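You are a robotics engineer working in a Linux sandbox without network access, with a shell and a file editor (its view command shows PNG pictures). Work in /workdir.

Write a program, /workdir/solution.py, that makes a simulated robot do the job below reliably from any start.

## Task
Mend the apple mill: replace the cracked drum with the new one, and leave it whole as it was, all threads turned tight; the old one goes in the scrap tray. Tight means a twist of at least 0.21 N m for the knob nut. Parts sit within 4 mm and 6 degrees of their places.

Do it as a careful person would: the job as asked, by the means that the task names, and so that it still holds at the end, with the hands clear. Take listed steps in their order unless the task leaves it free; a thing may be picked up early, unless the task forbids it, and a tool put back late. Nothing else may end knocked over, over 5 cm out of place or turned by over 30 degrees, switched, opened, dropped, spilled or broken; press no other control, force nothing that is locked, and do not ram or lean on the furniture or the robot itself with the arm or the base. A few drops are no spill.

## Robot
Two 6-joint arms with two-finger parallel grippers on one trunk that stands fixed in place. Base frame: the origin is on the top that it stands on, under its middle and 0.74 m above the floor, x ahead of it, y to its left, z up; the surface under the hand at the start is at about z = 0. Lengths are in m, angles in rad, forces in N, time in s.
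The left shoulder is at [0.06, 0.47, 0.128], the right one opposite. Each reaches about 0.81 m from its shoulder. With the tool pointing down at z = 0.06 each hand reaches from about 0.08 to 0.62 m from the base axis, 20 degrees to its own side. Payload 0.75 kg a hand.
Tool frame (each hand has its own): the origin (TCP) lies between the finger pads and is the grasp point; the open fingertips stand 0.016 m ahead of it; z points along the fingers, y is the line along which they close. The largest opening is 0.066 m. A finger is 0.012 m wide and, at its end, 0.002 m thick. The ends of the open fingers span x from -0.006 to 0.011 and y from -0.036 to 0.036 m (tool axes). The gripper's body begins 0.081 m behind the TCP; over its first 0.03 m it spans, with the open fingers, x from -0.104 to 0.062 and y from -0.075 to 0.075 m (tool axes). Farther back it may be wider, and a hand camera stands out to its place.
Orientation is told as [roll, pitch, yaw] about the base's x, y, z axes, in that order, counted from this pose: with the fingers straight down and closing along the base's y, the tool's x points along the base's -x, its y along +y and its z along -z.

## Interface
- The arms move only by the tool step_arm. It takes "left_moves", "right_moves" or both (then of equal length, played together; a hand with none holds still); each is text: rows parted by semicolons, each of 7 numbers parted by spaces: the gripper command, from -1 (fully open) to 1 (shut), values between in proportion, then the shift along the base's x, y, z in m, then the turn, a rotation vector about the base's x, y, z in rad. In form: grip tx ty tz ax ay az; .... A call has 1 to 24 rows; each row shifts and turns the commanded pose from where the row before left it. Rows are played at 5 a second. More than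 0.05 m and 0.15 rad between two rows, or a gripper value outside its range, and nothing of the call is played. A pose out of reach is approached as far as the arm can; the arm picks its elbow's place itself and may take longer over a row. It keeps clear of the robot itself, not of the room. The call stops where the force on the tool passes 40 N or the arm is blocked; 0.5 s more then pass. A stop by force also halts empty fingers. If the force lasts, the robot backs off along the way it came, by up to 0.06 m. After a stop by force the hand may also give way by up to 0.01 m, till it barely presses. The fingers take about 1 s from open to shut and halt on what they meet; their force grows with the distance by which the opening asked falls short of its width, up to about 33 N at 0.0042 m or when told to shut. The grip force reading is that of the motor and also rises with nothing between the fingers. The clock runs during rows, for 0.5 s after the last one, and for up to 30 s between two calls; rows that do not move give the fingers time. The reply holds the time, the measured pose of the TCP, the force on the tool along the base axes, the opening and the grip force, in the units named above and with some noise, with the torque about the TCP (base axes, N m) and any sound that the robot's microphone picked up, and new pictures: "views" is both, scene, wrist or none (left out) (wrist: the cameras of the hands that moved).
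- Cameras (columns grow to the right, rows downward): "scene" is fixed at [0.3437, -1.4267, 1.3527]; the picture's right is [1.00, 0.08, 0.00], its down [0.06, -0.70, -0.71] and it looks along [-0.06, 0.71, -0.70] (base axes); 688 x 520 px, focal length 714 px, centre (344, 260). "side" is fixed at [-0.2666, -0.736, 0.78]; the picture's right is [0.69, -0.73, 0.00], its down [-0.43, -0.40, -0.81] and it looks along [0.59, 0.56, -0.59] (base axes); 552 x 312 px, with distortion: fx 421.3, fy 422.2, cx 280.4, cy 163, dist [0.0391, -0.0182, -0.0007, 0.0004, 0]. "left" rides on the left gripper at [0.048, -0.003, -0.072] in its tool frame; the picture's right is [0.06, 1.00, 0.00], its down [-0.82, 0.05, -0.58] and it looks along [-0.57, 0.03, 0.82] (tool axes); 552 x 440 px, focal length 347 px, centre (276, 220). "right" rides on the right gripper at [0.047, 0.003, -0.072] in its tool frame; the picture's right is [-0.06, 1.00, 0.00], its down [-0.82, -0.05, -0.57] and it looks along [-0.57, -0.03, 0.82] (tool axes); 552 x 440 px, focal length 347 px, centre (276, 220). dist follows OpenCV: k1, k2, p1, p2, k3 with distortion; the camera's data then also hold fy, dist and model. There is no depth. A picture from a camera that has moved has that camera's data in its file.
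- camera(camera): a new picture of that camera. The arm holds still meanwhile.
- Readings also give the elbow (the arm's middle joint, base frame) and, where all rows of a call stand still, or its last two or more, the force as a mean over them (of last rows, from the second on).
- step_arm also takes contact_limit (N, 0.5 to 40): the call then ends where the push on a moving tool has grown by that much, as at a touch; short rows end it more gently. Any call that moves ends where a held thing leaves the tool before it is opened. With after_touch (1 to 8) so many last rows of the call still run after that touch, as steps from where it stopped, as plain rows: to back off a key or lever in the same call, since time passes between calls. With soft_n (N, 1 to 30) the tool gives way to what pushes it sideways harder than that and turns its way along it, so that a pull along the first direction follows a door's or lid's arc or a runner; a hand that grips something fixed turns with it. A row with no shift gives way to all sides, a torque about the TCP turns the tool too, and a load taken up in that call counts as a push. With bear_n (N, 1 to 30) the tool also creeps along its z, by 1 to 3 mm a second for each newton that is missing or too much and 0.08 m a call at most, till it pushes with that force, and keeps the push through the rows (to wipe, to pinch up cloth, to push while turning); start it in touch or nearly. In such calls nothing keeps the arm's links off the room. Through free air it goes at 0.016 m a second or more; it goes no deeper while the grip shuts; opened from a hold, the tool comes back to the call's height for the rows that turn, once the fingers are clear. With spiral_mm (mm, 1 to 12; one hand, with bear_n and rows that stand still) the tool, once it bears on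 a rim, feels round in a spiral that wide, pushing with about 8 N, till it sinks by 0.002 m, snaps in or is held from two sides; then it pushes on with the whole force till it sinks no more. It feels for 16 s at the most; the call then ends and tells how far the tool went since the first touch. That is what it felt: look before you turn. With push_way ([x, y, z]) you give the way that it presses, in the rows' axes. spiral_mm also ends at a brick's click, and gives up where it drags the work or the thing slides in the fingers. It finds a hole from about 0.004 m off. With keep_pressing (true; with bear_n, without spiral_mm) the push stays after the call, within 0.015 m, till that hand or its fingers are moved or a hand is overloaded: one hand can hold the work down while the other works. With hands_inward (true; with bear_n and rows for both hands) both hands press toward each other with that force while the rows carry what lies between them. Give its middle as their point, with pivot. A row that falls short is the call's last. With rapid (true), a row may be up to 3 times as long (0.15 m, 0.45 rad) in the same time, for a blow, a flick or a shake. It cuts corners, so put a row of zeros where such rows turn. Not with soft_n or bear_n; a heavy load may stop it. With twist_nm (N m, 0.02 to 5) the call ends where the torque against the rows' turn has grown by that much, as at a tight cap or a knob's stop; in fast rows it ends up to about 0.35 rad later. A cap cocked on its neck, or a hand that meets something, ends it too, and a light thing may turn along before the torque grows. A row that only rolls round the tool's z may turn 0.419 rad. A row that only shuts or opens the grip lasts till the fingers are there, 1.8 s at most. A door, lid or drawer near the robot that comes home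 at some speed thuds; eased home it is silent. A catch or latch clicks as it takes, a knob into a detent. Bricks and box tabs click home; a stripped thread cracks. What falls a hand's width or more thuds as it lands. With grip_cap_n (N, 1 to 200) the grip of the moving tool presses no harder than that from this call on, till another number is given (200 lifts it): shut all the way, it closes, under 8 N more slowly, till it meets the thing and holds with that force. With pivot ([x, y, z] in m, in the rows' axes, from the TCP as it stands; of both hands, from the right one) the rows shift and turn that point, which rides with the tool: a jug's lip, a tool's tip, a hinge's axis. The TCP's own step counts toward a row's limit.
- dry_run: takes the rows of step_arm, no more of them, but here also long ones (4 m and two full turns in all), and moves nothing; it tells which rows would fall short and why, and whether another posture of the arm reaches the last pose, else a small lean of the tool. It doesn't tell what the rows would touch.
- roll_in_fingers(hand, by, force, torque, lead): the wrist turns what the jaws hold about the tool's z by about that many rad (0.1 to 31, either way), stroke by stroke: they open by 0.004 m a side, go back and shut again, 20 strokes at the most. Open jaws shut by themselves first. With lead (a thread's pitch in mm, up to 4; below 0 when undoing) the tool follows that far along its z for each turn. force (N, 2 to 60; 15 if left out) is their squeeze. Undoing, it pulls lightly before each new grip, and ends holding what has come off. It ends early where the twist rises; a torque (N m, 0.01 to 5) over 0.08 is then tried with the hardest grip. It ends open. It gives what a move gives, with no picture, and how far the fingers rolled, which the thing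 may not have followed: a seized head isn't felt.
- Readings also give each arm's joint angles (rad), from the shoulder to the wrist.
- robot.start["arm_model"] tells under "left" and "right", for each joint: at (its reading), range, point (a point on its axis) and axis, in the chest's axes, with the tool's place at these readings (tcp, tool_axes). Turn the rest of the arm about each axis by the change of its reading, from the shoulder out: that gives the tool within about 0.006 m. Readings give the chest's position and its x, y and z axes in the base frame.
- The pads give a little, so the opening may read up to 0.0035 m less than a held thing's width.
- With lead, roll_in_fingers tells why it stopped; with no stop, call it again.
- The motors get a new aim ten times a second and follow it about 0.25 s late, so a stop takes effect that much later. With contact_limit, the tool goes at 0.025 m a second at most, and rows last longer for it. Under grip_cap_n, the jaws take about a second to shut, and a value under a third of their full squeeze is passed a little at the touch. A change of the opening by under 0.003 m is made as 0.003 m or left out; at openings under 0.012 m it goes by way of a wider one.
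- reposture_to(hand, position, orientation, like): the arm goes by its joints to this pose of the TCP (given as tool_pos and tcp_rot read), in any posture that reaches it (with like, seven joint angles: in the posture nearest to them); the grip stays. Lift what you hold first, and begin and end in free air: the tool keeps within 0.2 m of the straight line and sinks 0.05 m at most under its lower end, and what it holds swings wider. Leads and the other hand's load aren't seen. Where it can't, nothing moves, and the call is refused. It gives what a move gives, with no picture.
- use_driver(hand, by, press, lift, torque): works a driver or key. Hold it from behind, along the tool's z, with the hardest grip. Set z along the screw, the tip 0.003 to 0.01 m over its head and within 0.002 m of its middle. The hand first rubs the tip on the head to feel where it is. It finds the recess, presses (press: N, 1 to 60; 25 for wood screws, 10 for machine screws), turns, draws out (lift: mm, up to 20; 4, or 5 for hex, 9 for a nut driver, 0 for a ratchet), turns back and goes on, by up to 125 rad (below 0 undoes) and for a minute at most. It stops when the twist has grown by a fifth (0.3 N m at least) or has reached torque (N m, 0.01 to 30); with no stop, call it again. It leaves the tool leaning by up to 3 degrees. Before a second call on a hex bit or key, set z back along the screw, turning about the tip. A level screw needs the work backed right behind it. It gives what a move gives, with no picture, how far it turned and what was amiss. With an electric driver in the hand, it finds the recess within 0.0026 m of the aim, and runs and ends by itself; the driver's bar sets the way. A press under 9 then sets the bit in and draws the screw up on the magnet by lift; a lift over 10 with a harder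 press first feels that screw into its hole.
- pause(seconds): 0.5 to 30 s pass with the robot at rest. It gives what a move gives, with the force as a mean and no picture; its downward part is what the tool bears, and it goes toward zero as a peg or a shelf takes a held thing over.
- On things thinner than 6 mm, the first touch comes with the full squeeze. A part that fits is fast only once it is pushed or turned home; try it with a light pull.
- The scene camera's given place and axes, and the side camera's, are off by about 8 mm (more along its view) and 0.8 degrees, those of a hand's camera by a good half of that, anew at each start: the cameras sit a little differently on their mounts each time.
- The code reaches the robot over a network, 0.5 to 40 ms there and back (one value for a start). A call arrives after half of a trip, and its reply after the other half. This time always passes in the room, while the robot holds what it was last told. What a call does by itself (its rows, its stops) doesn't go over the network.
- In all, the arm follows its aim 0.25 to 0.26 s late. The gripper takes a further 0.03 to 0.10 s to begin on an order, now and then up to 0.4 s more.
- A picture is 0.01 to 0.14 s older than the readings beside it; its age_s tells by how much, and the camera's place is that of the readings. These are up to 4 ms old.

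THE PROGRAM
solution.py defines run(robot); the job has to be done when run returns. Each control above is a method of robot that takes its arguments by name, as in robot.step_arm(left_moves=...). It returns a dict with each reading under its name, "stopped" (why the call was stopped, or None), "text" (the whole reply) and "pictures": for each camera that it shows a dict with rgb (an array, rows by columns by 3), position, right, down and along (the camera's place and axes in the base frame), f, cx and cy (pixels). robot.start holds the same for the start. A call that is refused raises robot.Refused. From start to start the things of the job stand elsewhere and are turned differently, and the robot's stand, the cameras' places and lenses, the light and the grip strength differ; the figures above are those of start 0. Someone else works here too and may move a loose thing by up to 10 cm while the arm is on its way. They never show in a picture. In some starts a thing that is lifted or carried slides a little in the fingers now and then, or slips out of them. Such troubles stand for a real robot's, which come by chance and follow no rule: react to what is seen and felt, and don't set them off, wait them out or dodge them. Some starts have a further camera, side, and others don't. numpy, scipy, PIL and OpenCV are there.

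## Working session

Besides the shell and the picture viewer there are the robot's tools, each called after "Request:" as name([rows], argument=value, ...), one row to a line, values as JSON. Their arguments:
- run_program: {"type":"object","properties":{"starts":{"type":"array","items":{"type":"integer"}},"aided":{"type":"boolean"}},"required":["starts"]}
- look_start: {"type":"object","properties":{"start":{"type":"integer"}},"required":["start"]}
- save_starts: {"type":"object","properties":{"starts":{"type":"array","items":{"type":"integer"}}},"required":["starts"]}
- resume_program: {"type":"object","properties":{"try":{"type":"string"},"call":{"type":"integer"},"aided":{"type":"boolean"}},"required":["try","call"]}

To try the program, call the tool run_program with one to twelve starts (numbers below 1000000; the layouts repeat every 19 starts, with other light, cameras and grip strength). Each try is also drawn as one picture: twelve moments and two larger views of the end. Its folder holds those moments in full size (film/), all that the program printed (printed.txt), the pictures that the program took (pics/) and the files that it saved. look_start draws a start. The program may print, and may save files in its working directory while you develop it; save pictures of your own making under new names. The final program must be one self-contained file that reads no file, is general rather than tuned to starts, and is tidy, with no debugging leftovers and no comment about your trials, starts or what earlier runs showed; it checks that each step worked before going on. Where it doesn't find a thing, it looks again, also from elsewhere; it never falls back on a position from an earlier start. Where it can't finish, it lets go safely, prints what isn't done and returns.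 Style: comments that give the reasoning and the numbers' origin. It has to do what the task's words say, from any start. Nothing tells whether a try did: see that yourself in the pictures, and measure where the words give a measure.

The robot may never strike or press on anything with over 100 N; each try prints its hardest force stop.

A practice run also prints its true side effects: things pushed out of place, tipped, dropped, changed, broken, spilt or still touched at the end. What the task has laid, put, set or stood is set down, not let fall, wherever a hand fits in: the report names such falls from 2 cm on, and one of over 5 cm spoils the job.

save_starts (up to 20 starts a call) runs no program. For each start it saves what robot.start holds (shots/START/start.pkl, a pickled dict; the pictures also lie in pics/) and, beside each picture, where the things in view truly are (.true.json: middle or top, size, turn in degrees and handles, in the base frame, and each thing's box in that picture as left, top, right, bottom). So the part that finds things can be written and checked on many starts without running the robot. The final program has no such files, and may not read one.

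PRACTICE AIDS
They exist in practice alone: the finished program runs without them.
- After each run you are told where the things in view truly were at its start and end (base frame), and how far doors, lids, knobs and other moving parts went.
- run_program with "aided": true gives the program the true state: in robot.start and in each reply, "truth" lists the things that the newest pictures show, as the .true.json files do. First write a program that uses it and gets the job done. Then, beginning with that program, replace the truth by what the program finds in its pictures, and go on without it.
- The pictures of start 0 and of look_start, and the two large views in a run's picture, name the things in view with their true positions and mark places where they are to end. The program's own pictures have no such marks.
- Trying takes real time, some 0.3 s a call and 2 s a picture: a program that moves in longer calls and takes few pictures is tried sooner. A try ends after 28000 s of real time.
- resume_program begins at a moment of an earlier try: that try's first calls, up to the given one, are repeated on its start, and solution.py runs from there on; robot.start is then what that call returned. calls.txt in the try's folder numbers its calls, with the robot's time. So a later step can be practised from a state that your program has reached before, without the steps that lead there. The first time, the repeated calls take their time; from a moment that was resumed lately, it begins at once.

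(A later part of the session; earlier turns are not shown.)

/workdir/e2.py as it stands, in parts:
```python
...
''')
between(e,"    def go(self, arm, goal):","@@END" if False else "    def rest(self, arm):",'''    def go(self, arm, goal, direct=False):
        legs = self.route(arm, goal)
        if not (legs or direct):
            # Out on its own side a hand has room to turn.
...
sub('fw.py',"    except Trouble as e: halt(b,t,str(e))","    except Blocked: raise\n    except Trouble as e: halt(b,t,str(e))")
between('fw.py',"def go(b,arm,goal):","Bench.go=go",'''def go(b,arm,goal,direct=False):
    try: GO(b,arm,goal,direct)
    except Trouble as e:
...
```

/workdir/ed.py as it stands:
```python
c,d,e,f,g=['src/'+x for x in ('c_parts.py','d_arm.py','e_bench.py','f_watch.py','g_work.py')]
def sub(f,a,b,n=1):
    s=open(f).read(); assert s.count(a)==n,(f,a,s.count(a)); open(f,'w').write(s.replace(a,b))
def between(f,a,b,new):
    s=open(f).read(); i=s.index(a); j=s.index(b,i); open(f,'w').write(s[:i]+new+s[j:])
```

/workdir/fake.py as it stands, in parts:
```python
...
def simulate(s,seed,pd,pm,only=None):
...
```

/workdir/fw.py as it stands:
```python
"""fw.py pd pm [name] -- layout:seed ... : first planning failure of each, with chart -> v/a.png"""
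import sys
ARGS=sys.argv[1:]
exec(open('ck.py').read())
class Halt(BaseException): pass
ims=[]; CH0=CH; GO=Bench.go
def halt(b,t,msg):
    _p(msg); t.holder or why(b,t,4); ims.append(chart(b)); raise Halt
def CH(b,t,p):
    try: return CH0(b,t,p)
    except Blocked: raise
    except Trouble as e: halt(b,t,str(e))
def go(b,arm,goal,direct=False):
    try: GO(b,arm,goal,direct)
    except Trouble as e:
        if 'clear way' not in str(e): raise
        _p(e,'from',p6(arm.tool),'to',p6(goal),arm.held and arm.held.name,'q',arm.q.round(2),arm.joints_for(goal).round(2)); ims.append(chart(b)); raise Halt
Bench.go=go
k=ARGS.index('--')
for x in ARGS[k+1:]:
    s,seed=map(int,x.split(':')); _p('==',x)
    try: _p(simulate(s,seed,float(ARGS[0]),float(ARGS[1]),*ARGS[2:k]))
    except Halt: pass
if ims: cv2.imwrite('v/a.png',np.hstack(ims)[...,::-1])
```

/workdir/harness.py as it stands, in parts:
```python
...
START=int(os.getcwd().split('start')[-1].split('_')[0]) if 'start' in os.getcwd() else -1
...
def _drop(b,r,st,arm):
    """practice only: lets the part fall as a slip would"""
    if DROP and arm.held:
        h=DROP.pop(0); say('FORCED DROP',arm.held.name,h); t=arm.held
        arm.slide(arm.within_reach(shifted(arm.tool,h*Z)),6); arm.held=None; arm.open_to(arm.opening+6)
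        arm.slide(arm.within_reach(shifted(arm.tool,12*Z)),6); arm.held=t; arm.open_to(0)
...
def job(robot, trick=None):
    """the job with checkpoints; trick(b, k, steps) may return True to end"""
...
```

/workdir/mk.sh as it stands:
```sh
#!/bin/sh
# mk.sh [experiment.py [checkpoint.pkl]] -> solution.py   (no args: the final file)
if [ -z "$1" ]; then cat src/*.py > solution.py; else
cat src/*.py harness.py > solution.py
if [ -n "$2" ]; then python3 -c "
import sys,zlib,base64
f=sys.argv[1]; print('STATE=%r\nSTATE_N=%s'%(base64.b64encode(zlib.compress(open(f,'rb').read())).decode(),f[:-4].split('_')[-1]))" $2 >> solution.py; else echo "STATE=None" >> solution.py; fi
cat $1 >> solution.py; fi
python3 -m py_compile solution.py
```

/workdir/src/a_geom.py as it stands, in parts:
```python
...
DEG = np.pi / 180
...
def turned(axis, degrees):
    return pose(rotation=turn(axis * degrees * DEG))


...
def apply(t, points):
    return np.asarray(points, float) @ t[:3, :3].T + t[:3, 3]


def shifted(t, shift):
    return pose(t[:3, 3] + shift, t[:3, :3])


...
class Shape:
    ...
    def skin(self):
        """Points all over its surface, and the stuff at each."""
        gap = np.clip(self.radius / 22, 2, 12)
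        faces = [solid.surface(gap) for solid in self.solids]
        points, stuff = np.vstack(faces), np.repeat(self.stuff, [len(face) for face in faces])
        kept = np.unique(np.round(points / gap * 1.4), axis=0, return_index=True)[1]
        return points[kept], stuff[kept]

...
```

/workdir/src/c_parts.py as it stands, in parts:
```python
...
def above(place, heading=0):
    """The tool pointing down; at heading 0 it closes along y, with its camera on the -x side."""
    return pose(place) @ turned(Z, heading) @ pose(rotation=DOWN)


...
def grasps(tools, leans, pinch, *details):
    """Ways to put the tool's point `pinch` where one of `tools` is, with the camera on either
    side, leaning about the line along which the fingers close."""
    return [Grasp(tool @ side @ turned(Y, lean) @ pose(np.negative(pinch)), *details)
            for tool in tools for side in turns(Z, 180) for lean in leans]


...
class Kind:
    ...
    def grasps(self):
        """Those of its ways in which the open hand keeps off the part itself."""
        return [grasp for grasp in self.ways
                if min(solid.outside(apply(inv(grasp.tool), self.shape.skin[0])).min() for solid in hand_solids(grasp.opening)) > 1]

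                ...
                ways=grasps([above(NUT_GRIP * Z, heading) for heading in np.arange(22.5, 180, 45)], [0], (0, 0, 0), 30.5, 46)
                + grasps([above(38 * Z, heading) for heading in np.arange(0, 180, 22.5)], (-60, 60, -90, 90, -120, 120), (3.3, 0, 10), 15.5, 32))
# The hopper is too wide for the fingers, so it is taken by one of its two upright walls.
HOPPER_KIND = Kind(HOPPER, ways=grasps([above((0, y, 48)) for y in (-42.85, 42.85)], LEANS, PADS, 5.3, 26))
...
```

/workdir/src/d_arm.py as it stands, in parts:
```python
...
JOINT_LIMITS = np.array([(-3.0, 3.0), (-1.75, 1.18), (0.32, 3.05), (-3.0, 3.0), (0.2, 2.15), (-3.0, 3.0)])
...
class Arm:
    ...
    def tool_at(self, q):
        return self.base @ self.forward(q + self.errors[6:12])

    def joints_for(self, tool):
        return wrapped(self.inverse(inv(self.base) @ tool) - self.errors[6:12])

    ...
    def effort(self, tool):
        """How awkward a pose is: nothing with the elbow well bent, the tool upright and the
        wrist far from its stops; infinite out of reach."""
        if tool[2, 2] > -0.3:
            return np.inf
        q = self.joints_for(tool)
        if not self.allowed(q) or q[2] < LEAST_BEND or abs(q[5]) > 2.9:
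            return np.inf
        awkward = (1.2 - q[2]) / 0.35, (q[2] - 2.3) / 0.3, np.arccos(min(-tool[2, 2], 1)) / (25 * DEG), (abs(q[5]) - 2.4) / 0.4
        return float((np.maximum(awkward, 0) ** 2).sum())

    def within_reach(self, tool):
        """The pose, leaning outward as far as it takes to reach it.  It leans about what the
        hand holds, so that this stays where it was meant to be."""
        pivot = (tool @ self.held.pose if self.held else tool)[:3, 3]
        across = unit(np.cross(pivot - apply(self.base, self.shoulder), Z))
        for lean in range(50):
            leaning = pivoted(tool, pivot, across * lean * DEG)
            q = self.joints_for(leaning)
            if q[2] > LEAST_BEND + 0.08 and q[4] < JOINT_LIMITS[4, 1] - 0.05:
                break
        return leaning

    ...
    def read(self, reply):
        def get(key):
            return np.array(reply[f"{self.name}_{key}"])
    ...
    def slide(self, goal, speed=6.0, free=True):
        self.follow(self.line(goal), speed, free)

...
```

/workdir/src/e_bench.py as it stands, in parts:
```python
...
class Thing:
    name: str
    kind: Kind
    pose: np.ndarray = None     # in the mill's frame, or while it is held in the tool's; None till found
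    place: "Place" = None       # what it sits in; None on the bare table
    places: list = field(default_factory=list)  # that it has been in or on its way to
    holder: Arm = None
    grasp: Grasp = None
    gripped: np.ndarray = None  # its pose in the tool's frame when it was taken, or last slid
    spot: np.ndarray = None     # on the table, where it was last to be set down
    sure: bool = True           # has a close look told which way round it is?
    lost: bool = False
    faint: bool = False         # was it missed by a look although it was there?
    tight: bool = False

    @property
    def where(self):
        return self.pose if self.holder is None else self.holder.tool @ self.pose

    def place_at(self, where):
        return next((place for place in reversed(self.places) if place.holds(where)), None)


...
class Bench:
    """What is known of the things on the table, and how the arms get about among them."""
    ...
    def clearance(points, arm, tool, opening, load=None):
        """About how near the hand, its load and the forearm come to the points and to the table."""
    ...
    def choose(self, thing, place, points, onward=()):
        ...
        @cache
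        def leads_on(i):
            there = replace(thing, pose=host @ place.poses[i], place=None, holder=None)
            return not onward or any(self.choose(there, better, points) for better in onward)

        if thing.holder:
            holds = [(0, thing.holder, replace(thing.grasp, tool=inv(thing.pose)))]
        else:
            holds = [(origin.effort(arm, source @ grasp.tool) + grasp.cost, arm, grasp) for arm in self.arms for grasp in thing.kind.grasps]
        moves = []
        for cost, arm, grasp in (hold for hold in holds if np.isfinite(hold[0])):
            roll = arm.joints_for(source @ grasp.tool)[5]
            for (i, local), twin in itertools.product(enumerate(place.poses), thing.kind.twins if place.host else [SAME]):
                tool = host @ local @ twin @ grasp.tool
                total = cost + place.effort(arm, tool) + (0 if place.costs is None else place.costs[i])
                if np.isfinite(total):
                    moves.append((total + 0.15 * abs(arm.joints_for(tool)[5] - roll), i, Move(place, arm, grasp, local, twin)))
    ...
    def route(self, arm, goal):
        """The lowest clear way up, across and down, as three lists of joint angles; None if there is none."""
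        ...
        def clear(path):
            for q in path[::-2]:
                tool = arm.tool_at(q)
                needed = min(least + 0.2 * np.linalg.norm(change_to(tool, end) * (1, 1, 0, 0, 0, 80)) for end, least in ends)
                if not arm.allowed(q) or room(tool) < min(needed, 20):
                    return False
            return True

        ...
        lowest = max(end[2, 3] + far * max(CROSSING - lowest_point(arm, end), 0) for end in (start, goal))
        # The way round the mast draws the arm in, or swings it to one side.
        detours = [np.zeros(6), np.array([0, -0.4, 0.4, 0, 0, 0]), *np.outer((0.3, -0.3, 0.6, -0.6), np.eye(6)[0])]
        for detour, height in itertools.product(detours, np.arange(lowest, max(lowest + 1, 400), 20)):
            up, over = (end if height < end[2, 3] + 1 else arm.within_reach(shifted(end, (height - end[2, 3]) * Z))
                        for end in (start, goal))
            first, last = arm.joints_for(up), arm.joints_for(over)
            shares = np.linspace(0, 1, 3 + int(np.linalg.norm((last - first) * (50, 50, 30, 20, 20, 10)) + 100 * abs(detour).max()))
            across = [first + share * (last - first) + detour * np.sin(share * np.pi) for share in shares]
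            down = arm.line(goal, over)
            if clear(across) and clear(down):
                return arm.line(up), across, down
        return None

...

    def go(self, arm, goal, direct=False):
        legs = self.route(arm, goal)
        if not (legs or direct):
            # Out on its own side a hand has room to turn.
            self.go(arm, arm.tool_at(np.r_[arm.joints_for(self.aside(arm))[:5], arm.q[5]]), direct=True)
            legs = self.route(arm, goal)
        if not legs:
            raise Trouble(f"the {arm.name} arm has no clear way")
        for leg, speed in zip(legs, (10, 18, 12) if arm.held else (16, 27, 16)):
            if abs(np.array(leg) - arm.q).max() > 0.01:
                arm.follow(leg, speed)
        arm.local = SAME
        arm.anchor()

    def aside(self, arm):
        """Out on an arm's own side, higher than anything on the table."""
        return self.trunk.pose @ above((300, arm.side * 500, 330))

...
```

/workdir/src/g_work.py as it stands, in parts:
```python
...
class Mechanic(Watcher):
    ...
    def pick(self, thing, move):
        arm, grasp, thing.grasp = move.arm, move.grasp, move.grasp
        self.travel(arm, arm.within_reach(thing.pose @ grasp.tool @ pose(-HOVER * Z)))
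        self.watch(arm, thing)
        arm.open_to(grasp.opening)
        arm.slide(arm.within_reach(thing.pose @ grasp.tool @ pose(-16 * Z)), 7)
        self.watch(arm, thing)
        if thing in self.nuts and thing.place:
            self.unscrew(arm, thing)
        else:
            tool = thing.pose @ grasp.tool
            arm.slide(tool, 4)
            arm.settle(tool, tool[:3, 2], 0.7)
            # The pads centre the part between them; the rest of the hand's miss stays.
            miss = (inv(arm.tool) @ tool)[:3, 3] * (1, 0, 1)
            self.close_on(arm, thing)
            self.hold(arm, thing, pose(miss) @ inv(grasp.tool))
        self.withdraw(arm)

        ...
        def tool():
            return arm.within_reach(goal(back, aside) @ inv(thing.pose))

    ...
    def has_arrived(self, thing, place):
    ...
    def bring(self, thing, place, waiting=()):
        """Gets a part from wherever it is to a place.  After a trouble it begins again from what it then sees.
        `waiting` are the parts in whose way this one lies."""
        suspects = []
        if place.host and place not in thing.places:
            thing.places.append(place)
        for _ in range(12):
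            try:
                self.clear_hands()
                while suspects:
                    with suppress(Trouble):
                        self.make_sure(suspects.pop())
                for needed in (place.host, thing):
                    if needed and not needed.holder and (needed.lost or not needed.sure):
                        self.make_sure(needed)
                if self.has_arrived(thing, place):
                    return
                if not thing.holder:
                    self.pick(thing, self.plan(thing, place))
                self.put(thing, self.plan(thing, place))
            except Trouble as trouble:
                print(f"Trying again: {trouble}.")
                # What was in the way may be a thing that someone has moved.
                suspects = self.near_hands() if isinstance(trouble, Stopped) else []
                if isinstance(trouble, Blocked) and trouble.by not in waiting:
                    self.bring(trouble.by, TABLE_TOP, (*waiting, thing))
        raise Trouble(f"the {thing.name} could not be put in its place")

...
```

```bash
cd /workdir && python3 - <<'E'
exec(open('ed.py').read())
sub(e,"arm.joints_for(self.aside(arm))[:5]","arm.joints_for(shifted(self.aside(arm), -180 * Z))[:5]")
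E
(python3 fw.py 0.03 0.004 -- 16:116 >f1.txt 2>&1;  python3 fake.py 0,1,2,3,4,5,6,7,8 200 0.04 0.004 >> f1.txt 2>&1 ) & python3 fake.py 9,10,11,12,13,14,15,16,17,18 200 0.04 0.004 > f0.txt 2>&1; wait; cat f1.txt f0.txt | sed "s/'[a-z]*>table', //g" | cut -c1-250 | head -30
```

```text
== 16:116
the left arm has no clear way from [-310.0, 56.0, 57.0, 157.0, 0.0, 20.0] to [45.0, 460.0, 150.0, 180.0, 0.0, 160.0] new drum q [ 2.01  0.11  2.1  -0.44  0.7  -0.48] [-0.12 -0.35  2.19  0.    1.3  -0.48]
0 200 DONE n=463 ['drop knob nut r0', 'nut>table'] 34s
1 201 FAIL 4 the spacer ring could not be put in its place: Trying again: the right arm has no clear way. n=151 ['move new drum', 'drop spacer ring r1', 'drop spacer ring r1'] 171s
2 202 DONE n=481 ['drop handwheel r0', 'move bearing cap', 'drop bearing cap r0', 'drop knob nut r0'] 37s
3 203 DONE n=554 ['drop hopper r0', 'drop handwheel r2', 'drop bearing cap r3', 'drop new drum r0', 'drop hopper r0', 'move slotted block'] 39s
4 204 DONE n=509 ['drop knob nut r2', 'drop knob nut r0'] 54s
5 205 DONE n=540 ['drop hopper r0', 'drop spacer ring r1', 'drop bearing cap r1', 'hopper>table'] 37s
6 206 DONE n=435 ['drop bearing cap r2'] 27s
7 207 DONE n=418 ['move slotted block'] 26s
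8 208 DONE n=547 ['drop spacer ring r1', 'drop bearing cap r1', 'drop bearing cap r1', 'cap>table'] 78s
9 209 FAIL 14 the knob nut could not be put in its place: Trying again: no arm can take the knob nut where it is to go. n=427 ['move handwheel', 'drop knob nut r1'] 87s
10 210 DONE n=595 ['drop bearing cap r2', 'drop bearing cap r4', 'drop spacer ring r0', 'drop hopper r0'] 56s
11 211 DONE n=521 ['drop spacer ring r1', 'move hopper', 'drop handwheel r4', 'move hopper'] 52s
12 212 DONE n=512 ['drop handwheel r3', 'drop handwheel r0', 'drop knob nut r2', 'nut>table'] 43s
13 213 DONE n=593 ['drop bearing cap r3', 'drop cracked drum r0', 'move knob nut', 'drop bearing cap r2', 'nut>table'] 48s
14 214 DONE n=522 ['drop knob nut r2', 'drop bearing cap r2', 'move handwheel', 'move slotted block'] 41s
15 215 DONE n=425 ['drop knob nut r0'] 29s
16 216 DONE n=537 ['move spacer ring', 'drop knob nut r2', 'drop knob nut r2', 'drop knob nut r0'] 53s
17 217 DONE n=414 ['move slotted block'] 27s
18 218 FAIL 1 the knob nut could not be put in its place: Trying again: no arm can take the knob nut where it is to go. n=63 ['drop knob nut r1'] 76s
```

```bash
cd /workdir && python3 fw.py 0.04 0.004 -- 1:201 9:209 18:218 2>&1 | grep -v -i "gimbal\|_p(msg" | cut -c1-220 | head -30
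```

```text
== 1:201
the right arm has no clear way from [95.0, -440.0, 150.0, -180.0, -0.0, -156.0] to [-279.0, 2.0, 64.0, 180.0, -18.0, 45.0] None q [-0.12 -0.35  2.19 -0.    1.3  -0.55] [ 2.02  0.3   1.77 -0.35  1.   -1.73]
== 9:209
no arm can take the knob nut where it is to go
knob nut [38.0, 119.0, 8.0, -72.0, 67.0, -98.0] place None 41 reachable
  -0.2 left 0.9 [-0.06, -0.39, -0.92] [(0, 'bearing cap'), (0, 'bearing cap')] table -0.2
  -0.9 left 1.7 [-0.5, -0.14, -0.85] [(-1, 'bearing cap'), (-1, 'bearing cap')] table -0.9
  -4.6 left 3.3 [-0.21, -0.68, -0.7] [(-5, 'bearing cap'), (-5, 'bearing cap')] table -4.6
  -11.8 left 3.7 [-0.64, -0.39, -0.67] [(-12, 'scrap tray'), (-10, 'cracked drum')] table -5.9
== 18:218
no arm can take the knob nut where it is to go
knob nut [-212.0, -89.0, 8.0, -72.0, 67.0, 12.0] place None 47 reachable
  -0.1 right 0.9 [0.39, 0.08, -0.92] [(0, 'bearing cap'), (0, 'bearing cap')] table -0.1
  -1.5 right 3.5 [-0.28, 0.62, -0.73] [(-1, 'bearing cap'), (-1, 'bearing cap')] table -1.5
  -1.5 right 3.1 [0.38, 0.56, -0.73] [(-1, 'bearing cap'), (-1, 'bearing cap')] table -1.5
  -4.6 right 3.3 [0.71, 0.03, -0.7] [(-5, 'bearing cap'), (-5, 'bearing cap')] table -4.6
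```

View /workdir/v/a.png

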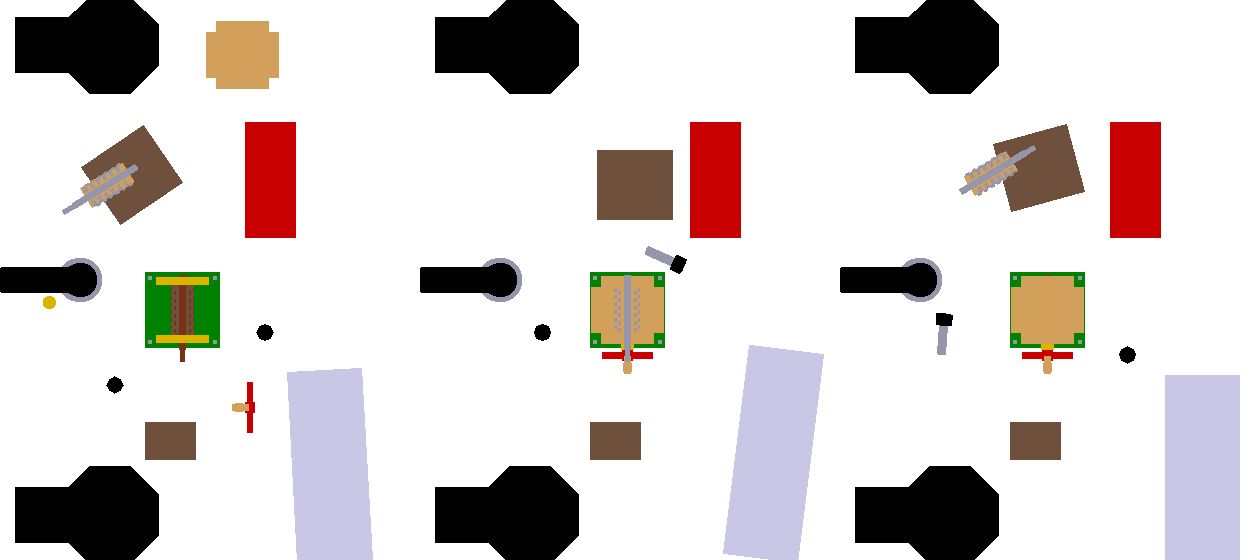

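```bash
cd /workdir && cat > t1.py <<'E'
import sys; sys.argv=['x','0.03','0.004','--']
exec(open('fw.py').read().split("k=ARGS.index")[0])
def go(b,arm,goal,direct=False):
    if not b.route(arm,goal):
        for h in (160,220):
            up,over=[arm.within_reach(shifted(e,(h-e[2,3])*Z)) for e in (arm.tool,goal)]; a,z=arm.joints_for(up),arm.joints_for(over)
            for det in (np.zeros(6),np.array([0,-.4,.4,0,0,0])):
                _p(h,[min((round(b.clearance(apply(o.where,o.kind.shape.skin[0]),arm,arm.tool_at(q),arm.opening,arm.held)),o.name[:4]) for o in (b.trunk,b.frame,b.stand)) for q in (a+s*(z-a)+det*np.sin(s*np.pi) for s in np.linspace(0,1,14))])
        raise Halt
    GO(b,arm,goal,direct)
Bench.go=go
try: simulate(16,116,.03,.004)
except Halt: pass
E
python3 t1.py | sed "s/[(')]//g" | head
```

```text
160 [22, robo, -12, robo, -34, robo, -40, robo, -15, robo, 6, robo, 11, robo, 27, robo, 18, robo, 28, mill, 29, mill, 13, mill, 0, mill, 11, mill]
160 [22, robo, 0, robo, 12, robo, 23, robo, 20, robo, 40, drum, 40, drum, 40, drum, 40, drum, 40, drum, 40, drum, 40, drum, 17, mill, 11, mill]
220 [18, robo, -19, robo, -27, robo, -37, robo, -5, robo, 18, robo, 17, robo, 38, robo, 30, robo, 40, drum, 40, drum, 40, drum, 40, drum, 40, drum]
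220 [18, robo, -5, robo, 15, robo, 24, robo, 28, robo, 40, drum, 40, drum, 40, drum, 40, drum, 40, drum, 40, drum, 40, drum, 40, drum, 40, drum]
```

```bash
cd /workdir && cat > e4.py <<'E'
exec(open('ed.py').read())
sub(e,"detour * np.sin(share * np.pi) for","detour * np.sqrt(2 * min(share, 1 - share)) for")
between(e,"    def go(self, arm, goal, direct=False):","        if not legs:",'''    def go(self, arm, goal):
        legs = self.route(arm, goal)
''')
sub(c,"""(3.3, 0, 10), 15.5, 32))""","""(3.3, 0, 10), 15.5, 32)
                + grasps([above(48 * Z, heading) for heading in np.arange(0, 180, 22.5)], (-60, 60, -90, 90, -120, 120), (3.3, 0, 13), 15.5, 26, 5))""")
sub(e,'''    sure: bool = True ''','''    tried: list = field(default_factory=list)   # the grasps that have gone wrong since it last arrived somewhere
    sure: bool = True ''')
sub(e,"source @ grasp.tool) + grasp.cost, arm, grasp) for arm in self.arms for grasp in thing.kind.grasps]","""source @ grasp.tool) + grasp.cost + 3 * thing.tried.count(grasp), arm, grasp)
                     for arm in self.arms for grasp in thing.kind.grasps]""")
sub(g,'''        arm, grasp, thing.grasp = move.arm, move.grasp, move.grasp
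''','''        arm, grasp, thing.grasp = move.arm, move.grasp, move.grasp
        thing.tried.append(grasp)
''')
sub(g,'''                if self.has_arrived(thing, place):
                    return
''','''                if self.has_arrived(thing, place):
                    return thing.tried.clear()
''')
sub('fw.py',"def go(b,arm,goal,direct=False):\n    try: GO(b,arm,goal,direct)","def go(b,arm,goal):\n    try: GO(b,arm,goal)")
E
python3 e4.py; (python3 fw.py 0.03 0.004 -- 16:116 >f1.txt 2>&1; python3 fake.py 1,1 200 0.04 0.004 | head -1 >> f1.txt) & python3 fake.py 9,18 200 0.04 0.004 > f0.txt 2>&1; wait; cat f1.txt f0.txt | sed "s/'[a-z]*>table', //g" | cut -c1-250 | head -30
```

```text
== 16:116
the right arm has no clear way from [95.0, -205.0, 35.0, -180.0, -35.0, 0.0] to [108.0, -122.0, 137.0, 180.0, 55.0, -135.0] spacer ring q [ 1.05  0.25  2.07 -0.89  0.7  -1.43] [ 0.97  0.08  2.09 -1.46  0.15  1.57]
1 201 DONE n=503 ['move new drum', 'drop spacer ring r1', 'drop spacer ring r1'] 122s
9 209 DONE n=548 ['move handwheel', 'drop knob nut r1', 'drop knob nut r1', 'move knob nut', 'nut>table'] 50s
18 218 DONE n=636 ['drop knob nut r1', 'drop knob nut r1', 'move knob nut', 'drop hopper r0', 'drop hopper r0', 'drop spacer ring r1', 'drop knob nut r0'] 98sTraceback (most recent call last):
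  File "/workdir/fake.py", line 101, in <module>
    for s in L: t0=time.time(); print(simulate(s,int(a[1])+s,float(a[2]),float(a[3]),*a[4:]),'%.0fs'%(time.time()-t0))
                                ~~~~~^^^^^^^^^^^^^^^^^^^^^^^^^^^^^^^^^^^^^^^^^^^^^^^^^^^^^^^^^^^^^^^^^^^^^^^^^^^^^^^^^
  File "/workdir/fake.py", line 98, in print
    else: _p(*a,flush=True)
          ~~^^^^^^^^^^^^^^^
BrokenPipeError: [Errno 32] Broken pipe
Exception ignored on flushing sys.stdout:
BrokenPipeError: [Errno 32] Broken pipe
```

```bash
cd /workdir && cat > e5.py <<'E'
exec(open('ed.py').read())
between(d,'        """The pose, leaning outward as far','        pivot =','''        """The pose, leaning outward or inward as far as it takes to reach it.  It leans about what the
        hand holds, so that this stays where it was meant to be."""
''')
sub(d,"for lean in range(50):","for lean in sorted(range(-20, 50), key=abs):")
sub(d,"q[4] < JOINT_LIMITS[4, 1] - 0.05:","JOINT_LIMITS[4, 0] + 0.05 < q[4] < JOINT_LIMITS[4, 1] - 0.05:")
sub('harness.py',"""t=arm.held
        arm.slide(arm.within_reach(shifted(arm.tool,h*Z)),6);""","""t=arm.held; h,tilt=h if isinstance(h,tuple) else (h,0)
        arm.slide(arm.within_reach(shifted(arm.tool,h*Z)@turned(X,tilt)),6);""")
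E
python3 e5.py; cat > exp18.py <<'E'
PLAN={30:{},31:{},32:{9:[(25,20)],3:[15]},33:{10:[(20,-20)],4:[15]},34:{9:[(15,20)],14:[(15,10)]},35:{12:[(15,8)],5:[25]},36:{11:[(15,0)],0:[10]},
      37:{10:[(25,-20)],15:[(20,10)]},38:{6:[15],12:[(20,-8)]},39:{8:[20],11:[25]}}
def run(robot):
    DROPS.update(PLAN.get(START,{})); job(robot)
E
(python3 fw.py 0.03 0.004 -- 16:116 >f1.txt 2>&1) & python3 fake.py 0,17 0 0 0 > f0.txt 2>&1; wait; cat f1.txt f0.txt | sed "s/'[a-z]*>table', //g" | cut -c1-250 | head; ./mk.sh exp18.py
```

```text
== 16:116
the right arm has no clear way from [109.0, -121.0, 139.0, -179.0, 48.0, -134.0] to [108.0, -122.0, 42.0, 180.0, 55.0, -135.0] spacer ring q [ 0.96  0.09  2.   -0.58  0.26  0.67] [ 0.97  0.31  2.18 -2.67  0.33  2.8 ]
0 0 DONE n=413 [] 30s
17 17 DONE n=414 [] 30s
```

```bash
cd /workdir && python3 - <<'E'
exec(open('ed.py').read())
sub(d,"""        awkward = (1.2 - q[2]) / 0.35, (q[2] - 2.3) / 0.3, np.arccos(min(-tool[2, 2], 1)) / (25 * DEG), (abs(q[5]) - 2.4) / 0.4
""","""        awkward = ((1.2 - q[2]) / 0.35, (q[2] - 2.3) / 0.3, np.arccos(min(-tool[2, 2], 1)) / (25 * DEG),
                   (abs(q[3]) - 1.4) / 0.3, (0.6 - q[4]) / 0.12, (abs(q[5]) - 2.4) / 0.4)
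""")
E
python3 fw.py 0.03 0.004 -- 16:116 2>&1 | cut -c1-250 | head -5; ./mk.sh exp18.py
```

```text
== 16:116
16 116 DONE n=514 ['drop bearing cap r0', 'drop bearing cap r2', 'move new drum', 'drop handwheel r3', 'handwheel>table']
```

Request:
run_program(starts=[30,31,32,33,34,35,36,37,38,39], aided=true)

```text
start 30: the program ran to its end; ended at 1556 s after 856 calls; force stops 0; side effects: none; picture: runs/039_start30/film.png
truly, at the start (base frame, m): new drum middle [0.172, 0.119, 0.024], turned 7.0 degrees; spacer ring middle [0.255, -0.083, 0.089], turned 90.0 degrees; handwheel middle [0.255, -0.114, 0.09], turned 90.0 degrees; bearing cap middle [0.255, 0.048, 0.104], turned -90.0 degrees; bearing cap middle [0.255, -0.068, 0.104], turned -90.0 degrees; wooden hopper middle [0.255, -0.01, 0.146], turned -90.0 degrees; knob nut middle [0.291, 0.048, 0.166], turned -90.0 degrees; knob nut middle [0.219, -0.068, 0.166], turned -90.0 degrees; cracked drum middle [0.255, -0.027, 0.09], turned -90.0 degrees; scrap tray inside top [0.43, 0.25, 0.004], turned -90.0 degrees; drum stand middle [0.27, 0.24, 0.018], turned -90.0 degrees; scrap tray middle [0.43, 0.25, 0.013], turned -90.0 degrees; slotted block middle [0.23, -0.272, 0.009], turned -90.0 degrees; leaflet middle [0.536, -0.262, 0.133], turned -93.0 degrees
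truly, at the end (base frame, m): new drum middle [0.255, -0.027, 0.09], turned -90.0 degrees; handwheel middle [0.256, -0.114, 0.089], turned -180.0 degrees; bearing cap middle [0.254, 0.048, 0.104], turned -90.0 degrees; bearing cap middle [0.255, -0.068, 0.104], turned -90.0 degrees; wooden hopper middle [0.255, -0.009, 0.146], turned -90.0 degrees; knob nut middle [0.291, 0.048, 0.166], turned 22.0 degrees; knob nut middle [0.219, -0.068, 0.166], turned 20.0 degrees; cracked drum middle [0.432, 0.25, 0.027], turned -90.0 degrees; scrap tray inside top [0.43, 0.25, 0.004], turned -90.0 degrees; slotted block middle [0.23, -0.272, 0.009], turned -90.0 degrees; leaflet middle [0.536, -0.262, 0.133], turned -93.0 degrees; drum stand middle [0.27, 0.24, 0.018], turned -90.0 degrees; scrap tray middle [0.43, 0.25, 0.013], turned -90.0 degrees
856 DONE t 1556.2 cpu 127

start 31: the program ran to its end; ended at 1579 s after 866 calls; force stops 0; side effects: none; picture: runs/039_start31/film.png
truly, at the start (base frame, m): new drum middle [0.126, -0.058, 0.024], turned -104.0 degrees; spacer ring middle [0.255, -0.133, 0.089], turned 90.0 degrees; handwheel middle [0.255, -0.164, 0.09], turned 90.0 degrees; bearing cap middle [0.255, -0.002, 0.104], turned -90.0 degrees; bearing cap middle [0.255, -0.118, 0.104], turned -90.0 degrees; wooden hopper middle [0.255, -0.06, 0.146], turned -90.0 degrees; knob nut middle [0.291, -0.002, 0.166], turned -90.0 degrees; knob nut middle [0.219, -0.118, 0.166], turned -90.0 degrees; cracked drum middle [0.255, -0.077, 0.09], turned -90.0 degrees; scrap tray inside top [0.43, 0.2, 0.004], turned -90.0 degrees; drum stand middle [0.27, 0.19, 0.018], turned -90.0 degrees; scrap tray middle [0.43, 0.2, 0.013], turned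 -90.0 degrees; slotted block middle [0.23, -0.322, 0.009], turned -90.0 degrees; leaflet middle [0.559, -0.371, 0.133], turned -75.0 degrees
truly, at the end (base frame, m): new drum middle [0.255, -0.075, 0.09], turned -90.0 degrees; spacer ring middle [0.256, -0.132, 0.089], turned 0.0 degrees; handwheel middle [0.256, -0.162, 0.089], turned 0.0 degrees; bearing cap middle [0.256, -0.118, 0.104], turned -90.0 degrees; wooden hopper middle [0.256, -0.059, 0.146], turned -90.0 degrees; knob nut middle [0.291, -0.002, 0.166], turned -73.0 degrees; knob nut middle [0.219, -0.118, 0.166], turned -30.0 degrees; cracked drum middle [0.431, 0.204, 0.027], turned -90.0 degrees; scrap tray inside top [0.43, 0.2, 0.004], turned -90.0 degrees; leaflet middle [0.559, -0.371, 0.133], turned -75.0 degrees; slotted block middle [0.23, -0.322, 0.009], turned -90.0 degrees; drum stand middle [0.27, 0.19, 0.018], turned -90.0 degrees
866 DONE t 1579.1 cpu 128

start 32: the program ran to its end; ended at 2018 s after 1104 calls; force stops 0; side effects: none; picture: runs/039_start32/film.png
truly, at the start (base frame, m): new drum middle [0.233, 0.067, 0.024], turned -10.0 degrees; spacer ring middle [0.255, -0.133, 0.089], turned 90.0 degrees; handwheel middle [0.255, -0.164, 0.09], turned 90.0 degrees; bearing cap middle [0.255, -0.002, 0.104], turned -90.0 degrees; bearing cap middle [0.255, -0.118, 0.104], turned -90.0 degrees; wooden hopper middle [0.255, -0.06, 0.146], turned -90.0 degrees; knob nut middle [0.291, -0.002, 0.166], turned -90.0 degrees; knob nut middle [0.219, -0.118, 0.166], turned -90.0 degrees; cracked drum middle [0.255, -0.077, 0.09], turned -90.0 degrees; scrap tray inside top [0.43, 0.2, 0.004], turned -90.0 degrees; drum stand middle [0.27, 0.19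, 0.018], turned -90.0 degrees; slotted block middle [0.23, -0.322, 0.009], turned -90.0 degrees; scrap tray middle [0.43, 0.2, 0.013], turned -90.0 degrees; leaflet middle [0.497, -0.387, 0.133], turned -89.0 degrees
truly, at the end (base frame, m): new drum middle [0.255, -0.077, 0.09], turned -90.0 degrees; handwheel middle [0.256, -0.163, 0.089], turned 0.0 degrees; bearing cap middle [0.255, -0.002, 0.104], turned -90.0 degrees; bearing cap middle [0.255, -0.117, 0.104], turned -90.0 degrees; wooden hopper middle [0.256, -0.061, 0.146], turned -90.0 degrees; knob nut middle [0.291, -0.002, 0.166], turned -35.0 degrees; knob nut middle [0.219, -0.118, 0.166], turned 13.0 degrees; cracked drum middle [0.431, 0.201, 0.027], turned -90.0 degrees; scrap tray inside top [0.43, 0.2, 0.004], turned -90.0 degrees; leaflet middle [0.497, -0.387, 0.133], turned -89.0 degrees; slotted block middle [0.229, -0.323, 0.009], turned -90.0 degrees; drum stand middle [0.27, 0.19, 0.018], turned -90.0 degrees
264 Trying again: the handwheel has slipped out of the fingers.
508 Trying again: the bearing cap has slipped out of the fingers.
1104 DONE t 2018.2 cpu 166

start 33: the program ran to its end; ended at 1951 s after 967 calls; force stops 0; side effects: none; picture: runs/039_start33/film.png
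truly, at the start (base frame, m): new drum middle [0.073, 0.249, 0.03], turned 14.0 degrees; handwheel middle [0.155, -0.114, 0.09], turned 90.0 degrees; bearing cap middle [0.155, 0.048, 0.104], turned -90.0 degrees; bearing cap middle [0.155, -0.068, 0.104], turned -90.0 degrees; wooden hopper middle [0.155, -0.01, 0.146], turned -90.0 degrees; knob nut middle [0.191, 0.048, 0.166], turned -90.0 degrees; knob nut middle [0.119, -0.068, 0.166], turned -90.0 degrees; cracked drum middle [0.155, -0.027, 0.09], turned -90.0 degrees; scrap tray inside top [0.33, 0.25, 0.004], turned -90.0 degrees; leaflet middle [0.5, -0.414, 0.133], turned -78.0 degrees; scrap tray middle [0.33, 0.25, 0.013], turned -90.0 degrees; drum stand middle [0.131, 0.254, 0.018], turned -71.0 degrees; slotted block middle [0.13, -0.272, 0.009], turned -90.0 degrees
truly, at the end (base frame, m): new drum middle [0.155, -0.026, 0.09], turned -90.0 degrees; spacer ring middle [0.158, -0.106, 0.012], turned -18.0 degrees; handwheel middle [0.154, -0.115, 0.089], turned 0.0 degrees; bearing cap middle [0.154, 0.048, 0.104], turned -90.0 degrees; bearing cap middle [0.155, -0.067, 0.104], turned -90.0 degrees; wooden hopper middle [0.154, -0.009, 0.146], turned -90.0 degrees; knob nut middle [0.191, 0.048, 0.166], turned -32.0 degrees; knob nut middle [0.119, -0.068, 0.166], turned -58.0 degrees; cracked drum middle [0.331, 0.251, 0.027], turned -90.0 degrees; scrap tray inside top [0.33, 0.25, 0.004], turned -90.0 degrees; leaflet middle [0.5, -0.414, 0.133], turned -78.0 degrees; scrap tray middle [0.33, 0.25, 0.013], turned -90.0 degrees; slotted block middle [0.13, -0.272, 0.009], turned -90.0 degrees; drum stand middle [0.131, 0.254, 0.018], turned -71.0 degrees
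296 Trying again: the spacer ring has slipped out of the fingers.
311 Trying again: no arm can take the spacer ring where it is to go.
315 Trying again: no arm can take the spacer ring where it is to go.
317 Trying again: no arm can take the spacer ring where it is to go.
319 Trying again: no arm can take the spacer ring where it is to go.
321 Trying again: no arm can take the spacer ring where it is to go.
324 Trying again: no arm can take the spacer ring where it is to go.
326 Trying again: no arm can take the spacer ring where it is to go.
328 Trying again: no arm can take the spacer ring where it is to go.
330 Trying again: no arm can take the spacer ring where it is to go.
333 Trying again: no arm can take the spacer ring where it is to go.
335 Trying again: no arm can take the spacer ring where it is to go.
335 STEPFAIL 4 the spacer ring could not be put in its place
548 Trying again: the bearing cap has slipped out of the fingers.
710 Trying again: the hopper is not where it was.
967 DONE t 1951.4 cpu 350

start 34: the program ran to its end; ended at 1842 s after 1028 calls; force stops 0; side effects: none; picture: runs/039_start34/film.png
truly, at the start (base frame, m): new drum middle [0.163, 0.079, 0.024], turned -15.0 degrees; spacer ring middle [0.255, -0.133, 0.089], turned 90.0 degrees; handwheel middle [0.255, -0.164, 0.09], turned 90.0 degrees; bearing cap middle [0.255, -0.002, 0.104], turned -90.0 degrees; bearing cap middle [0.255, -0.118, 0.104], turned -90.0 degrees; wooden hopper middle [0.255, -0.06, 0.146], turned -90.0 degrees; knob nut middle [0.291, -0.002, 0.166], turned -90.0 degrees; knob nut middle [0.219, -0.118, 0.166], turned -90.0 degrees; cracked drum middle [0.255, -0.077, 0.09], turned -90.0 degrees; scrap tray inside top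 [0.43, 0.2, 0.004], turned -90.0 degrees; drum stand middle [0.27, 0.19, 0.018], turned -90.0 degrees; scrap tray middle [0.43, 0.2, 0.013], turned -90.0 degrees; slotted block middle [0.23, -0.322, 0.009], turned -90.0 degrees
truly, at the end (base frame, m): new drum middle [0.255, -0.077, 0.09], turned -90.0 degrees; handwheel middle [0.256, -0.163, 0.089], turned 0.0 degrees; bearing cap middle [0.255, -0.003, 0.104], turned -90.0 degrees; bearing cap middle [0.255, -0.118, 0.104], turned -90.0 degrees; wooden hopper middle [0.256, -0.06, 0.146], turned -90.0 degrees; knob nut middle [0.291, -0.002, 0.166], turned -76.0 degrees; knob nut middle [0.219, -0.118, 0.166], turned -71.0 degrees; cracked drum middle [0.432, 0.199, 0.027], turned -90.0 degrees; scrap tray inside top [0.43, 0.2, 0.004], turned -90.0 degrees; slotted block middle [0.23, -0.322, 0.009], turned -90.0 degrees; leaflet middle [0.58, -0.359, 0.133], turned -70.0 degrees; drum stand middle [0.27, 0.19, 0.018], turned -90.0 degrees
466 Trying again: the bearing cap has slipped out of the fingers.
825 Trying again: the knob nut has slipped out of the fingers.
1028 DONE t 1841.9 cpu 149

start 35: the program ran to its end; ended at 2239 s after 1191 calls; force stops 0; side effects: none; picture: runs/039_start35/film.png
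truly, at the start (base frame, m): new drum middle [0.051, 0.129, 0.028], turned 20.0 degrees; handwheel middle [0.255, -0.064, 0.09], turned 90.0 degrees; bearing cap middle [0.255, 0.098, 0.104], turned -90.0 degrees; bearing cap middle [0.255, -0.018, 0.104], turned -90.0 degrees; wooden hopper middle [0.255, 0.04, 0.146], turned -90.0 degrees; knob nut middle [0.291, 0.098, 0.166], turned -90.0 degrees; knob nut middle [0.219, -0.018, 0.166], turned -90.0 degrees; cracked drum middle [0.255, 0.023, 0.09], turned -90.0 degrees; scrap tray inside top [0.43, 0.3, 0.004], turned -90.0 degrees; scrap tray middle [0.43, 0.3, 0.013], turned -90.0 degrees; drum stand middle [0.127, 0.194, 0.018], turned -59.0 degrees; leaflet middle [0.502, -0.206, 0.133], turned -93.0 degrees; slotted block middle [0.23, -0.222, 0.009], turned -90.0 degrees
truly, at the end (base frame, m): new drum middle [0.255, 0.026, 0.09], turned -90.0 degrees; handwheel middle [0.255, -0.064, 0.089], turned 0.0 degrees; bearing cap middle [0.213, 0.132, 0.011], turned -86.0 degrees; bearing cap middle [0.255, -0.018, 0.104], turned -90.0 degrees; wooden hopper middle [0.255, 0.039, 0.146], turned -90.0 degrees; knob nut middle [0.291, 0.098, 0.166], turned -108.0 degrees; knob nut middle [0.219, -0.018, 0.166], turned -45.0 degrees; cracked drum middle [0.432, 0.3, 0.027], turned -90.0 degrees; scrap tray inside top [0.43, 0.3, 0.004], turned -90.0 degrees; scrap tray middle [0.43, 0.3, 0.013], turned -90.0 degrees; slotted block middle [0.229, -0.225, 0.009], turned -90.0 degrees; leaflet middle [0.502, -0.206, 0.133], turned -93.0 degrees
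298 Trying again: the spacer ring has slipped out of the fingers.
361 Trying again: the bearing cap has slipped out of the fingers.
376 Trying again: no arm can take the bearing cap where it is to go.
378 Trying again: no arm can take the bearing cap where it is to go.
380 Trying again: no arm can take the bearing cap where it is to go.
385 Trying again: no arm can take the bearing cap where it is to go.
389 Trying again: no arm can take the bearing cap where it is to go.
391 Trying again: no arm can take the bearing cap where it is to go.
394 Trying again: no arm can take the bearing cap where it is to go.
396 Trying again: no arm can take the bearing cap where it is to go.
398 Trying again: no arm can take the bearing cap where it is to go.
400 Trying again: no arm can take the bearing cap where it is to go.
403 Trying again: no arm can take the bearing cap where it is to go.
403 STEPFAIL 5 the bearing cap could not be put in its place
616 Trying again: the handwheel has slipped out of the fingers.
901 Trying again: the fingers closed to 0 mm, which is not the knob nut's width.
934 Trying again: no arm can take the knob nut where it is to go.
937 Trying again: no arm can take the knob nut where it is to go.
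939 Trying again: no arm can take the knob nut where it is to go.
963 Trying again: the knob nut has shifted in the fingers.
996 Trying again: the knob nut has slipped out of the fingers.
1191 DONE t 2238.6 cpu 307

start 36: the program ran to its end; ended at 2042 s after 1081 calls; force stops 0; side effects: none; picture: runs/039_start36/film.png
truly, at the start (base frame, m): new drum middle [0.244, 0.057, 0.024], turned 169.0 degrees; handwheel middle [0.255, -0.164, 0.09], turned 90.0 degrees; bearing cap middle [0.255, -0.002, 0.104], turned -90.0 degrees; bearing cap middle [0.255, -0.118, 0.104], turned -90.0 degrees; wooden hopper middle [0.255, -0.06, 0.146], turned -90.0 degrees; knob nut middle [0.291, -0.002, 0.166], turned -90.0 degrees; knob nut middle [0.219, -0.118, 0.166], turned -90.0 degrees; cracked drum middle [0.255, -0.077, 0.09], turned -90.0 degrees; scrap tray inside top [0.43, 0.2, 0.004], turned -90.0 degrees; drum stand middle [0.27, 0.19, 0.018], turned -90.0 degrees; leaflet middle [0.526, -0.305, 0.133], turned -99.0 degrees; slotted block middle [0.23, -0.322, 0.009], turned -90.0 degrees; scrap tray middle [0.43, 0.2, 0.013], turned -90.0 degrees
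truly, at the end (base frame, m): new drum middle [0.255, -0.075, 0.09], turned -90.0 degrees; handwheel middle [0.254, -0.163, 0.089], turned 0.0 degrees; bearing cap middle [0.255, -0.002, 0.104], turned -90.0 degrees; bearing cap middle [0.255, -0.118, 0.104], turned -90.0 degrees; wooden hopper middle [0.255, -0.061, 0.146], turned -90.0 degrees; knob nut middle [0.291, -0.002, 0.166], turned -172.0 degrees; knob nut middle [0.219, -0.118, 0.166], turned -33.0 degrees; cracked drum middle [0.431, 0.202, 0.027], turned -90.0 degrees; scrap tray inside top [0.43, 0.2, 0.004], turned -90.0 degrees; slotted block middle [0.23, -0.322, 0.009], turned -90.0 degrees; leaflet middle [0.551, -0.314, 0.133], turned -104.0 degrees; drum stand middle [0.27, 0.19, 0.018], turned -90.0 degrees
128 Trying again: the knob nut has slipped out of the fingers.
380 Trying again: the bearing cap has slipped out of the fingers.
412 Trying again: the bearing cap has slipped out of the fingers.
630 Trying again: the bearing cap has slipped out of the fingers.
720 Trying again: the spacer ring has slipped out of the fingers.
1081 DONE t 2041.6 cpu 200

start 37: the program ran to its end; ended at 1783 s after 979 calls; force stops 0; side effects: none; picture: runs/039_start37/film.png
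truly, at the start (base frame, m): new drum middle [0.156, 0.221, 0.029], turned 31.0 degrees; spacer ring middle [0.255, -0.133, 0.089], turned 90.0 degrees; handwheel middle [0.255, -0.164, 0.09], turned 90.0 degrees; bearing cap middle [0.255, -0.002, 0.104], turned -90.0 degrees; bearing cap middle [0.255, -0.118, 0.104], turned -90.0 degrees; wooden hopper middle [0.255, -0.06, 0.146], turned -90.0 degrees; knob nut middle [0.291, -0.002, 0.166], turned -90.0 degrees; knob nut middle [0.219, -0.118, 0.166], turned -90.0 degrees; cracked drum middle [0.255, -0.077, 0.09], turned -90.0 degrees; scrap tray inside top [0.43, 0.2, 0.004], turned -90.0 degrees; drum stand middle [0.238, 0.224, 0.018], turned -75.0 degrees; scrap tray middle [0.43, 0.2, 0.013], turned -90.0 degrees; slotted block middle [0.23, -0.322, 0.009], turned -90.0 degrees
truly, at the end (base frame, m): new drum middle [0.255, -0.078, 0.09], turned -90.0 degrees; handwheel middle [0.255, -0.164, 0.089], turned 0.0 degrees; bearing cap middle [0.255, -0.002, 0.104], turned -90.0 degrees; bearing cap middle [0.255, -0.118, 0.104], turned 90.0 degrees; wooden hopper middle [0.255, -0.059, 0.146], turned -90.0 degrees; knob nut middle [0.291, -0.002, 0.166], turned -50.0 degrees; knob nut middle [0.219, -0.118, 0.166], turned 14.0 degrees; cracked drum middle [0.431, 0.198, 0.027], turned -89.0 degrees; scrap tray inside top [0.43, 0.2, 0.004], turned -90.0 degrees; slotted block middle [0.23, -0.322, 0.009], turned -90.0 degrees; leaflet middle [0.596, -0.434, 0.133], turned -82.0 degrees; drum stand middle [0.238, 0.224, 0.018], turned -75.0 degrees
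485 Trying again: the bearing cap has slipped out of the fingers.
815 Trying again: the knob nut has slipped out of the fingers.
979 DONE t 1783.1 cpu 153

start 38: the program ran to its end; ended at 2013 s after 1110 calls; force stops 0; side effects: none; picture: runs/039_start38/film.png
truly, at the start (base frame, m): new drum middle [0.398, -0.022, 0.024], turned 26.0 degrees; spacer ring middle [0.255, -0.133, 0.089], turned 90.0 degrees; handwheel middle [0.255, -0.164, 0.09], turned 90.0 degrees; bearing cap middle [0.255, -0.002, 0.104], turned -90.0 degrees; bearing cap middle [0.255, -0.118, 0.104], turned -90.0 degrees; wooden hopper middle [0.255, -0.06, 0.146], turned -90.0 degrees; knob nut middle [0.291, -0.002, 0.166], turned -90.0 degrees; knob nut middle [0.219, -0.118, 0.166], turned -90.0 degrees; cracked drum middle [0.255, -0.077, 0.09], turned -90.0 degrees; scrap tray inside top [0.43, 0.2, 0.004], turned -90.0 degrees; drum stand middle [0.27, 0.19, 0.018], turned -90.0 degrees; slotted block middle [0.23, -0.322, 0.009], turned -90.0 degrees; scrap tray middle [0.43, 0.2, 0.013], turned -90.0 degrees
truly, at the end (base frame, m): new drum middle [0.255, -0.075, 0.09], turned -90.0 degrees; spacer ring middle [0.256, -0.131, 0.089], turned -180.0 degrees; handwheel middle [0.311, -0.48, 0.013], turned 88.0 degrees; bearing cap middle [0.255, -0.002, 0.104], turned -90.0 degrees; bearing cap middle [0.256, -0.117, 0.104], turned -90.0 degrees; wooden hopper middle [0.255, -0.06, 0.146], turned 90.0 degrees; knob nut middle [0.291, -0.002, 0.166], turned -52.0 degrees; knob nut middle [0.219, -0.118, 0.166], turned 13.0 degrees; cracked drum middle [0.431, 0.202, 0.027], turned -90.0 degrees; scrap tray inside top [0.43, 0.2, 0.004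], turned -90.0 degrees; leaflet middle [0.498, -0.461, 0.133], turned -101.0 degrees; slotted block middle [0.23, -0.322, 0.009], turned -90.0 degrees; drum stand middle [0.27, 0.19, 0.018], turned -90.0 degrees
368 Trying again: the bearing cap has slipped out of the fingers.
647 Trying again: the handwheel has slipped out of the fingers.
714 Trying again: the right arm stopped: out of reach.
728 Trying again: the right arm stopped: out of reach.
742 Trying again: the right arm stopped: out of reach.
756 Trying again: the right arm stopped: out of reach.
770 Trying again: the right arm stopped: out of reach.
784 Trying again: the right arm stopped: out of reach.
798 Trying again: the right arm stopped: out of reach.
812 Trying again: the right arm stopped: out of reach.
826 Trying again: the right arm stopped: out of reach.
840 Trying again: the right arm stopped: out of reach.
840 STEPFAIL 12 the handwheel could not be put in its place
857 Trying again: the hopper has slipped out of the fingers.
1110 DONE t 2012.5 cpu 191

start 39: the program ran to its end; ended at 2695 s after 1420 calls; force stops 0; side effects: none; picture: runs/039_start39/film.png
truly, at the start (base frame, m): new drum middle [0.04, 0.18, 0.03], turned -148.0 degrees; handwheel middle [0.205, -0.164, 0.09], turned 90.0 degrees; bearing cap middle [0.205, -0.002, 0.104], turned -90.0 degrees; bearing cap middle [0.205, -0.118, 0.104], turned -90.0 degrees; wooden hopper middle [0.205, -0.06, 0.146], turned -90.0 degrees; knob nut middle [0.241, -0.002, 0.166], turned -90.0 degrees; knob nut middle [0.169, -0.118, 0.166], turned -90.0 degrees; cracked drum middle [0.205, -0.077, 0.09], turned -90.0 degrees; scrap tray inside top [0.38, 0.2, 0.004], turned -90.0 degrees; scrap tray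 middle [0.38, 0.2, 0.013], turned -90.0 degrees; drum stand middle [0.104, 0.21, 0.018], turned -56.0 degrees; slotted block middle [0.18, -0.322, 0.009], turned -90.0 degrees; leaflet middle [0.5, -0.39, 0.133], turned -87.0 degrees
truly, at the end (base frame, m): new drum middle [0.049, 0.209, 0.029], turned -146.0 degrees; spacer ring middle [0.003, 0.178, 0.029], turned -56.0 degrees; handwheel middle [0.308, -0.197, 0.049], turned -90.0 degrees; bearing cap middle [0.205, -0.003, 0.104], turned -90.0 degrees; bearing cap middle [0.205, -0.118, 0.104], turned -90.0 degrees; wooden hopper middle [0.204, -0.061, 0.146], turned -90.0 degrees; knob nut middle [0.241, -0.002, 0.166], turned -74.0 degrees; knob nut middle [0.169, -0.118, 0.166], turned -68.0 degrees; cracked drum middle [0.381, 0.199, 0.027], turned -90.0 degrees; scrap tray inside top [0.38, 0.2, 0.004], turned -90.0 degrees; leaflet middle [0.5, -0.39, 0.133], turned -87.0 degrees; slotted block middle [0.18, -0.322, 0.009], turned -90.0 degrees
422 Trying again: the new drum has slipped out of the fingers.
438 Trying again: no arm can take the new drum where it is to go.
440 Trying again: no arm can take the new drum where it is to go.
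442 Trying again: no arm can take the new drum where it is to go.
444 Trying again: no arm can take the new drum where it is to go.
446 Trying again: no arm can take the new drum where it is to go.
448 Trying again: no arm can take the new drum where it is to go.
450 Trying again: no arm can take the new drum where it is to go.
452 Trying again: no arm can take the new drum where it is to go.
454 Trying again: no arm can take the new drum where it is to go.
456 Trying again: no arm can take the new drum where it is to go.
458 Trying again: no arm can take the new drum where it is to go.
458 STEPFAIL 8 the new drum could not be put in its place
620 Trying again: the spacer ring has slipped out of the fingers.
1210 STEPFAIL 12 the handwheel could not be put in its place
1420 DONE t 2695.3 cpu 371
```

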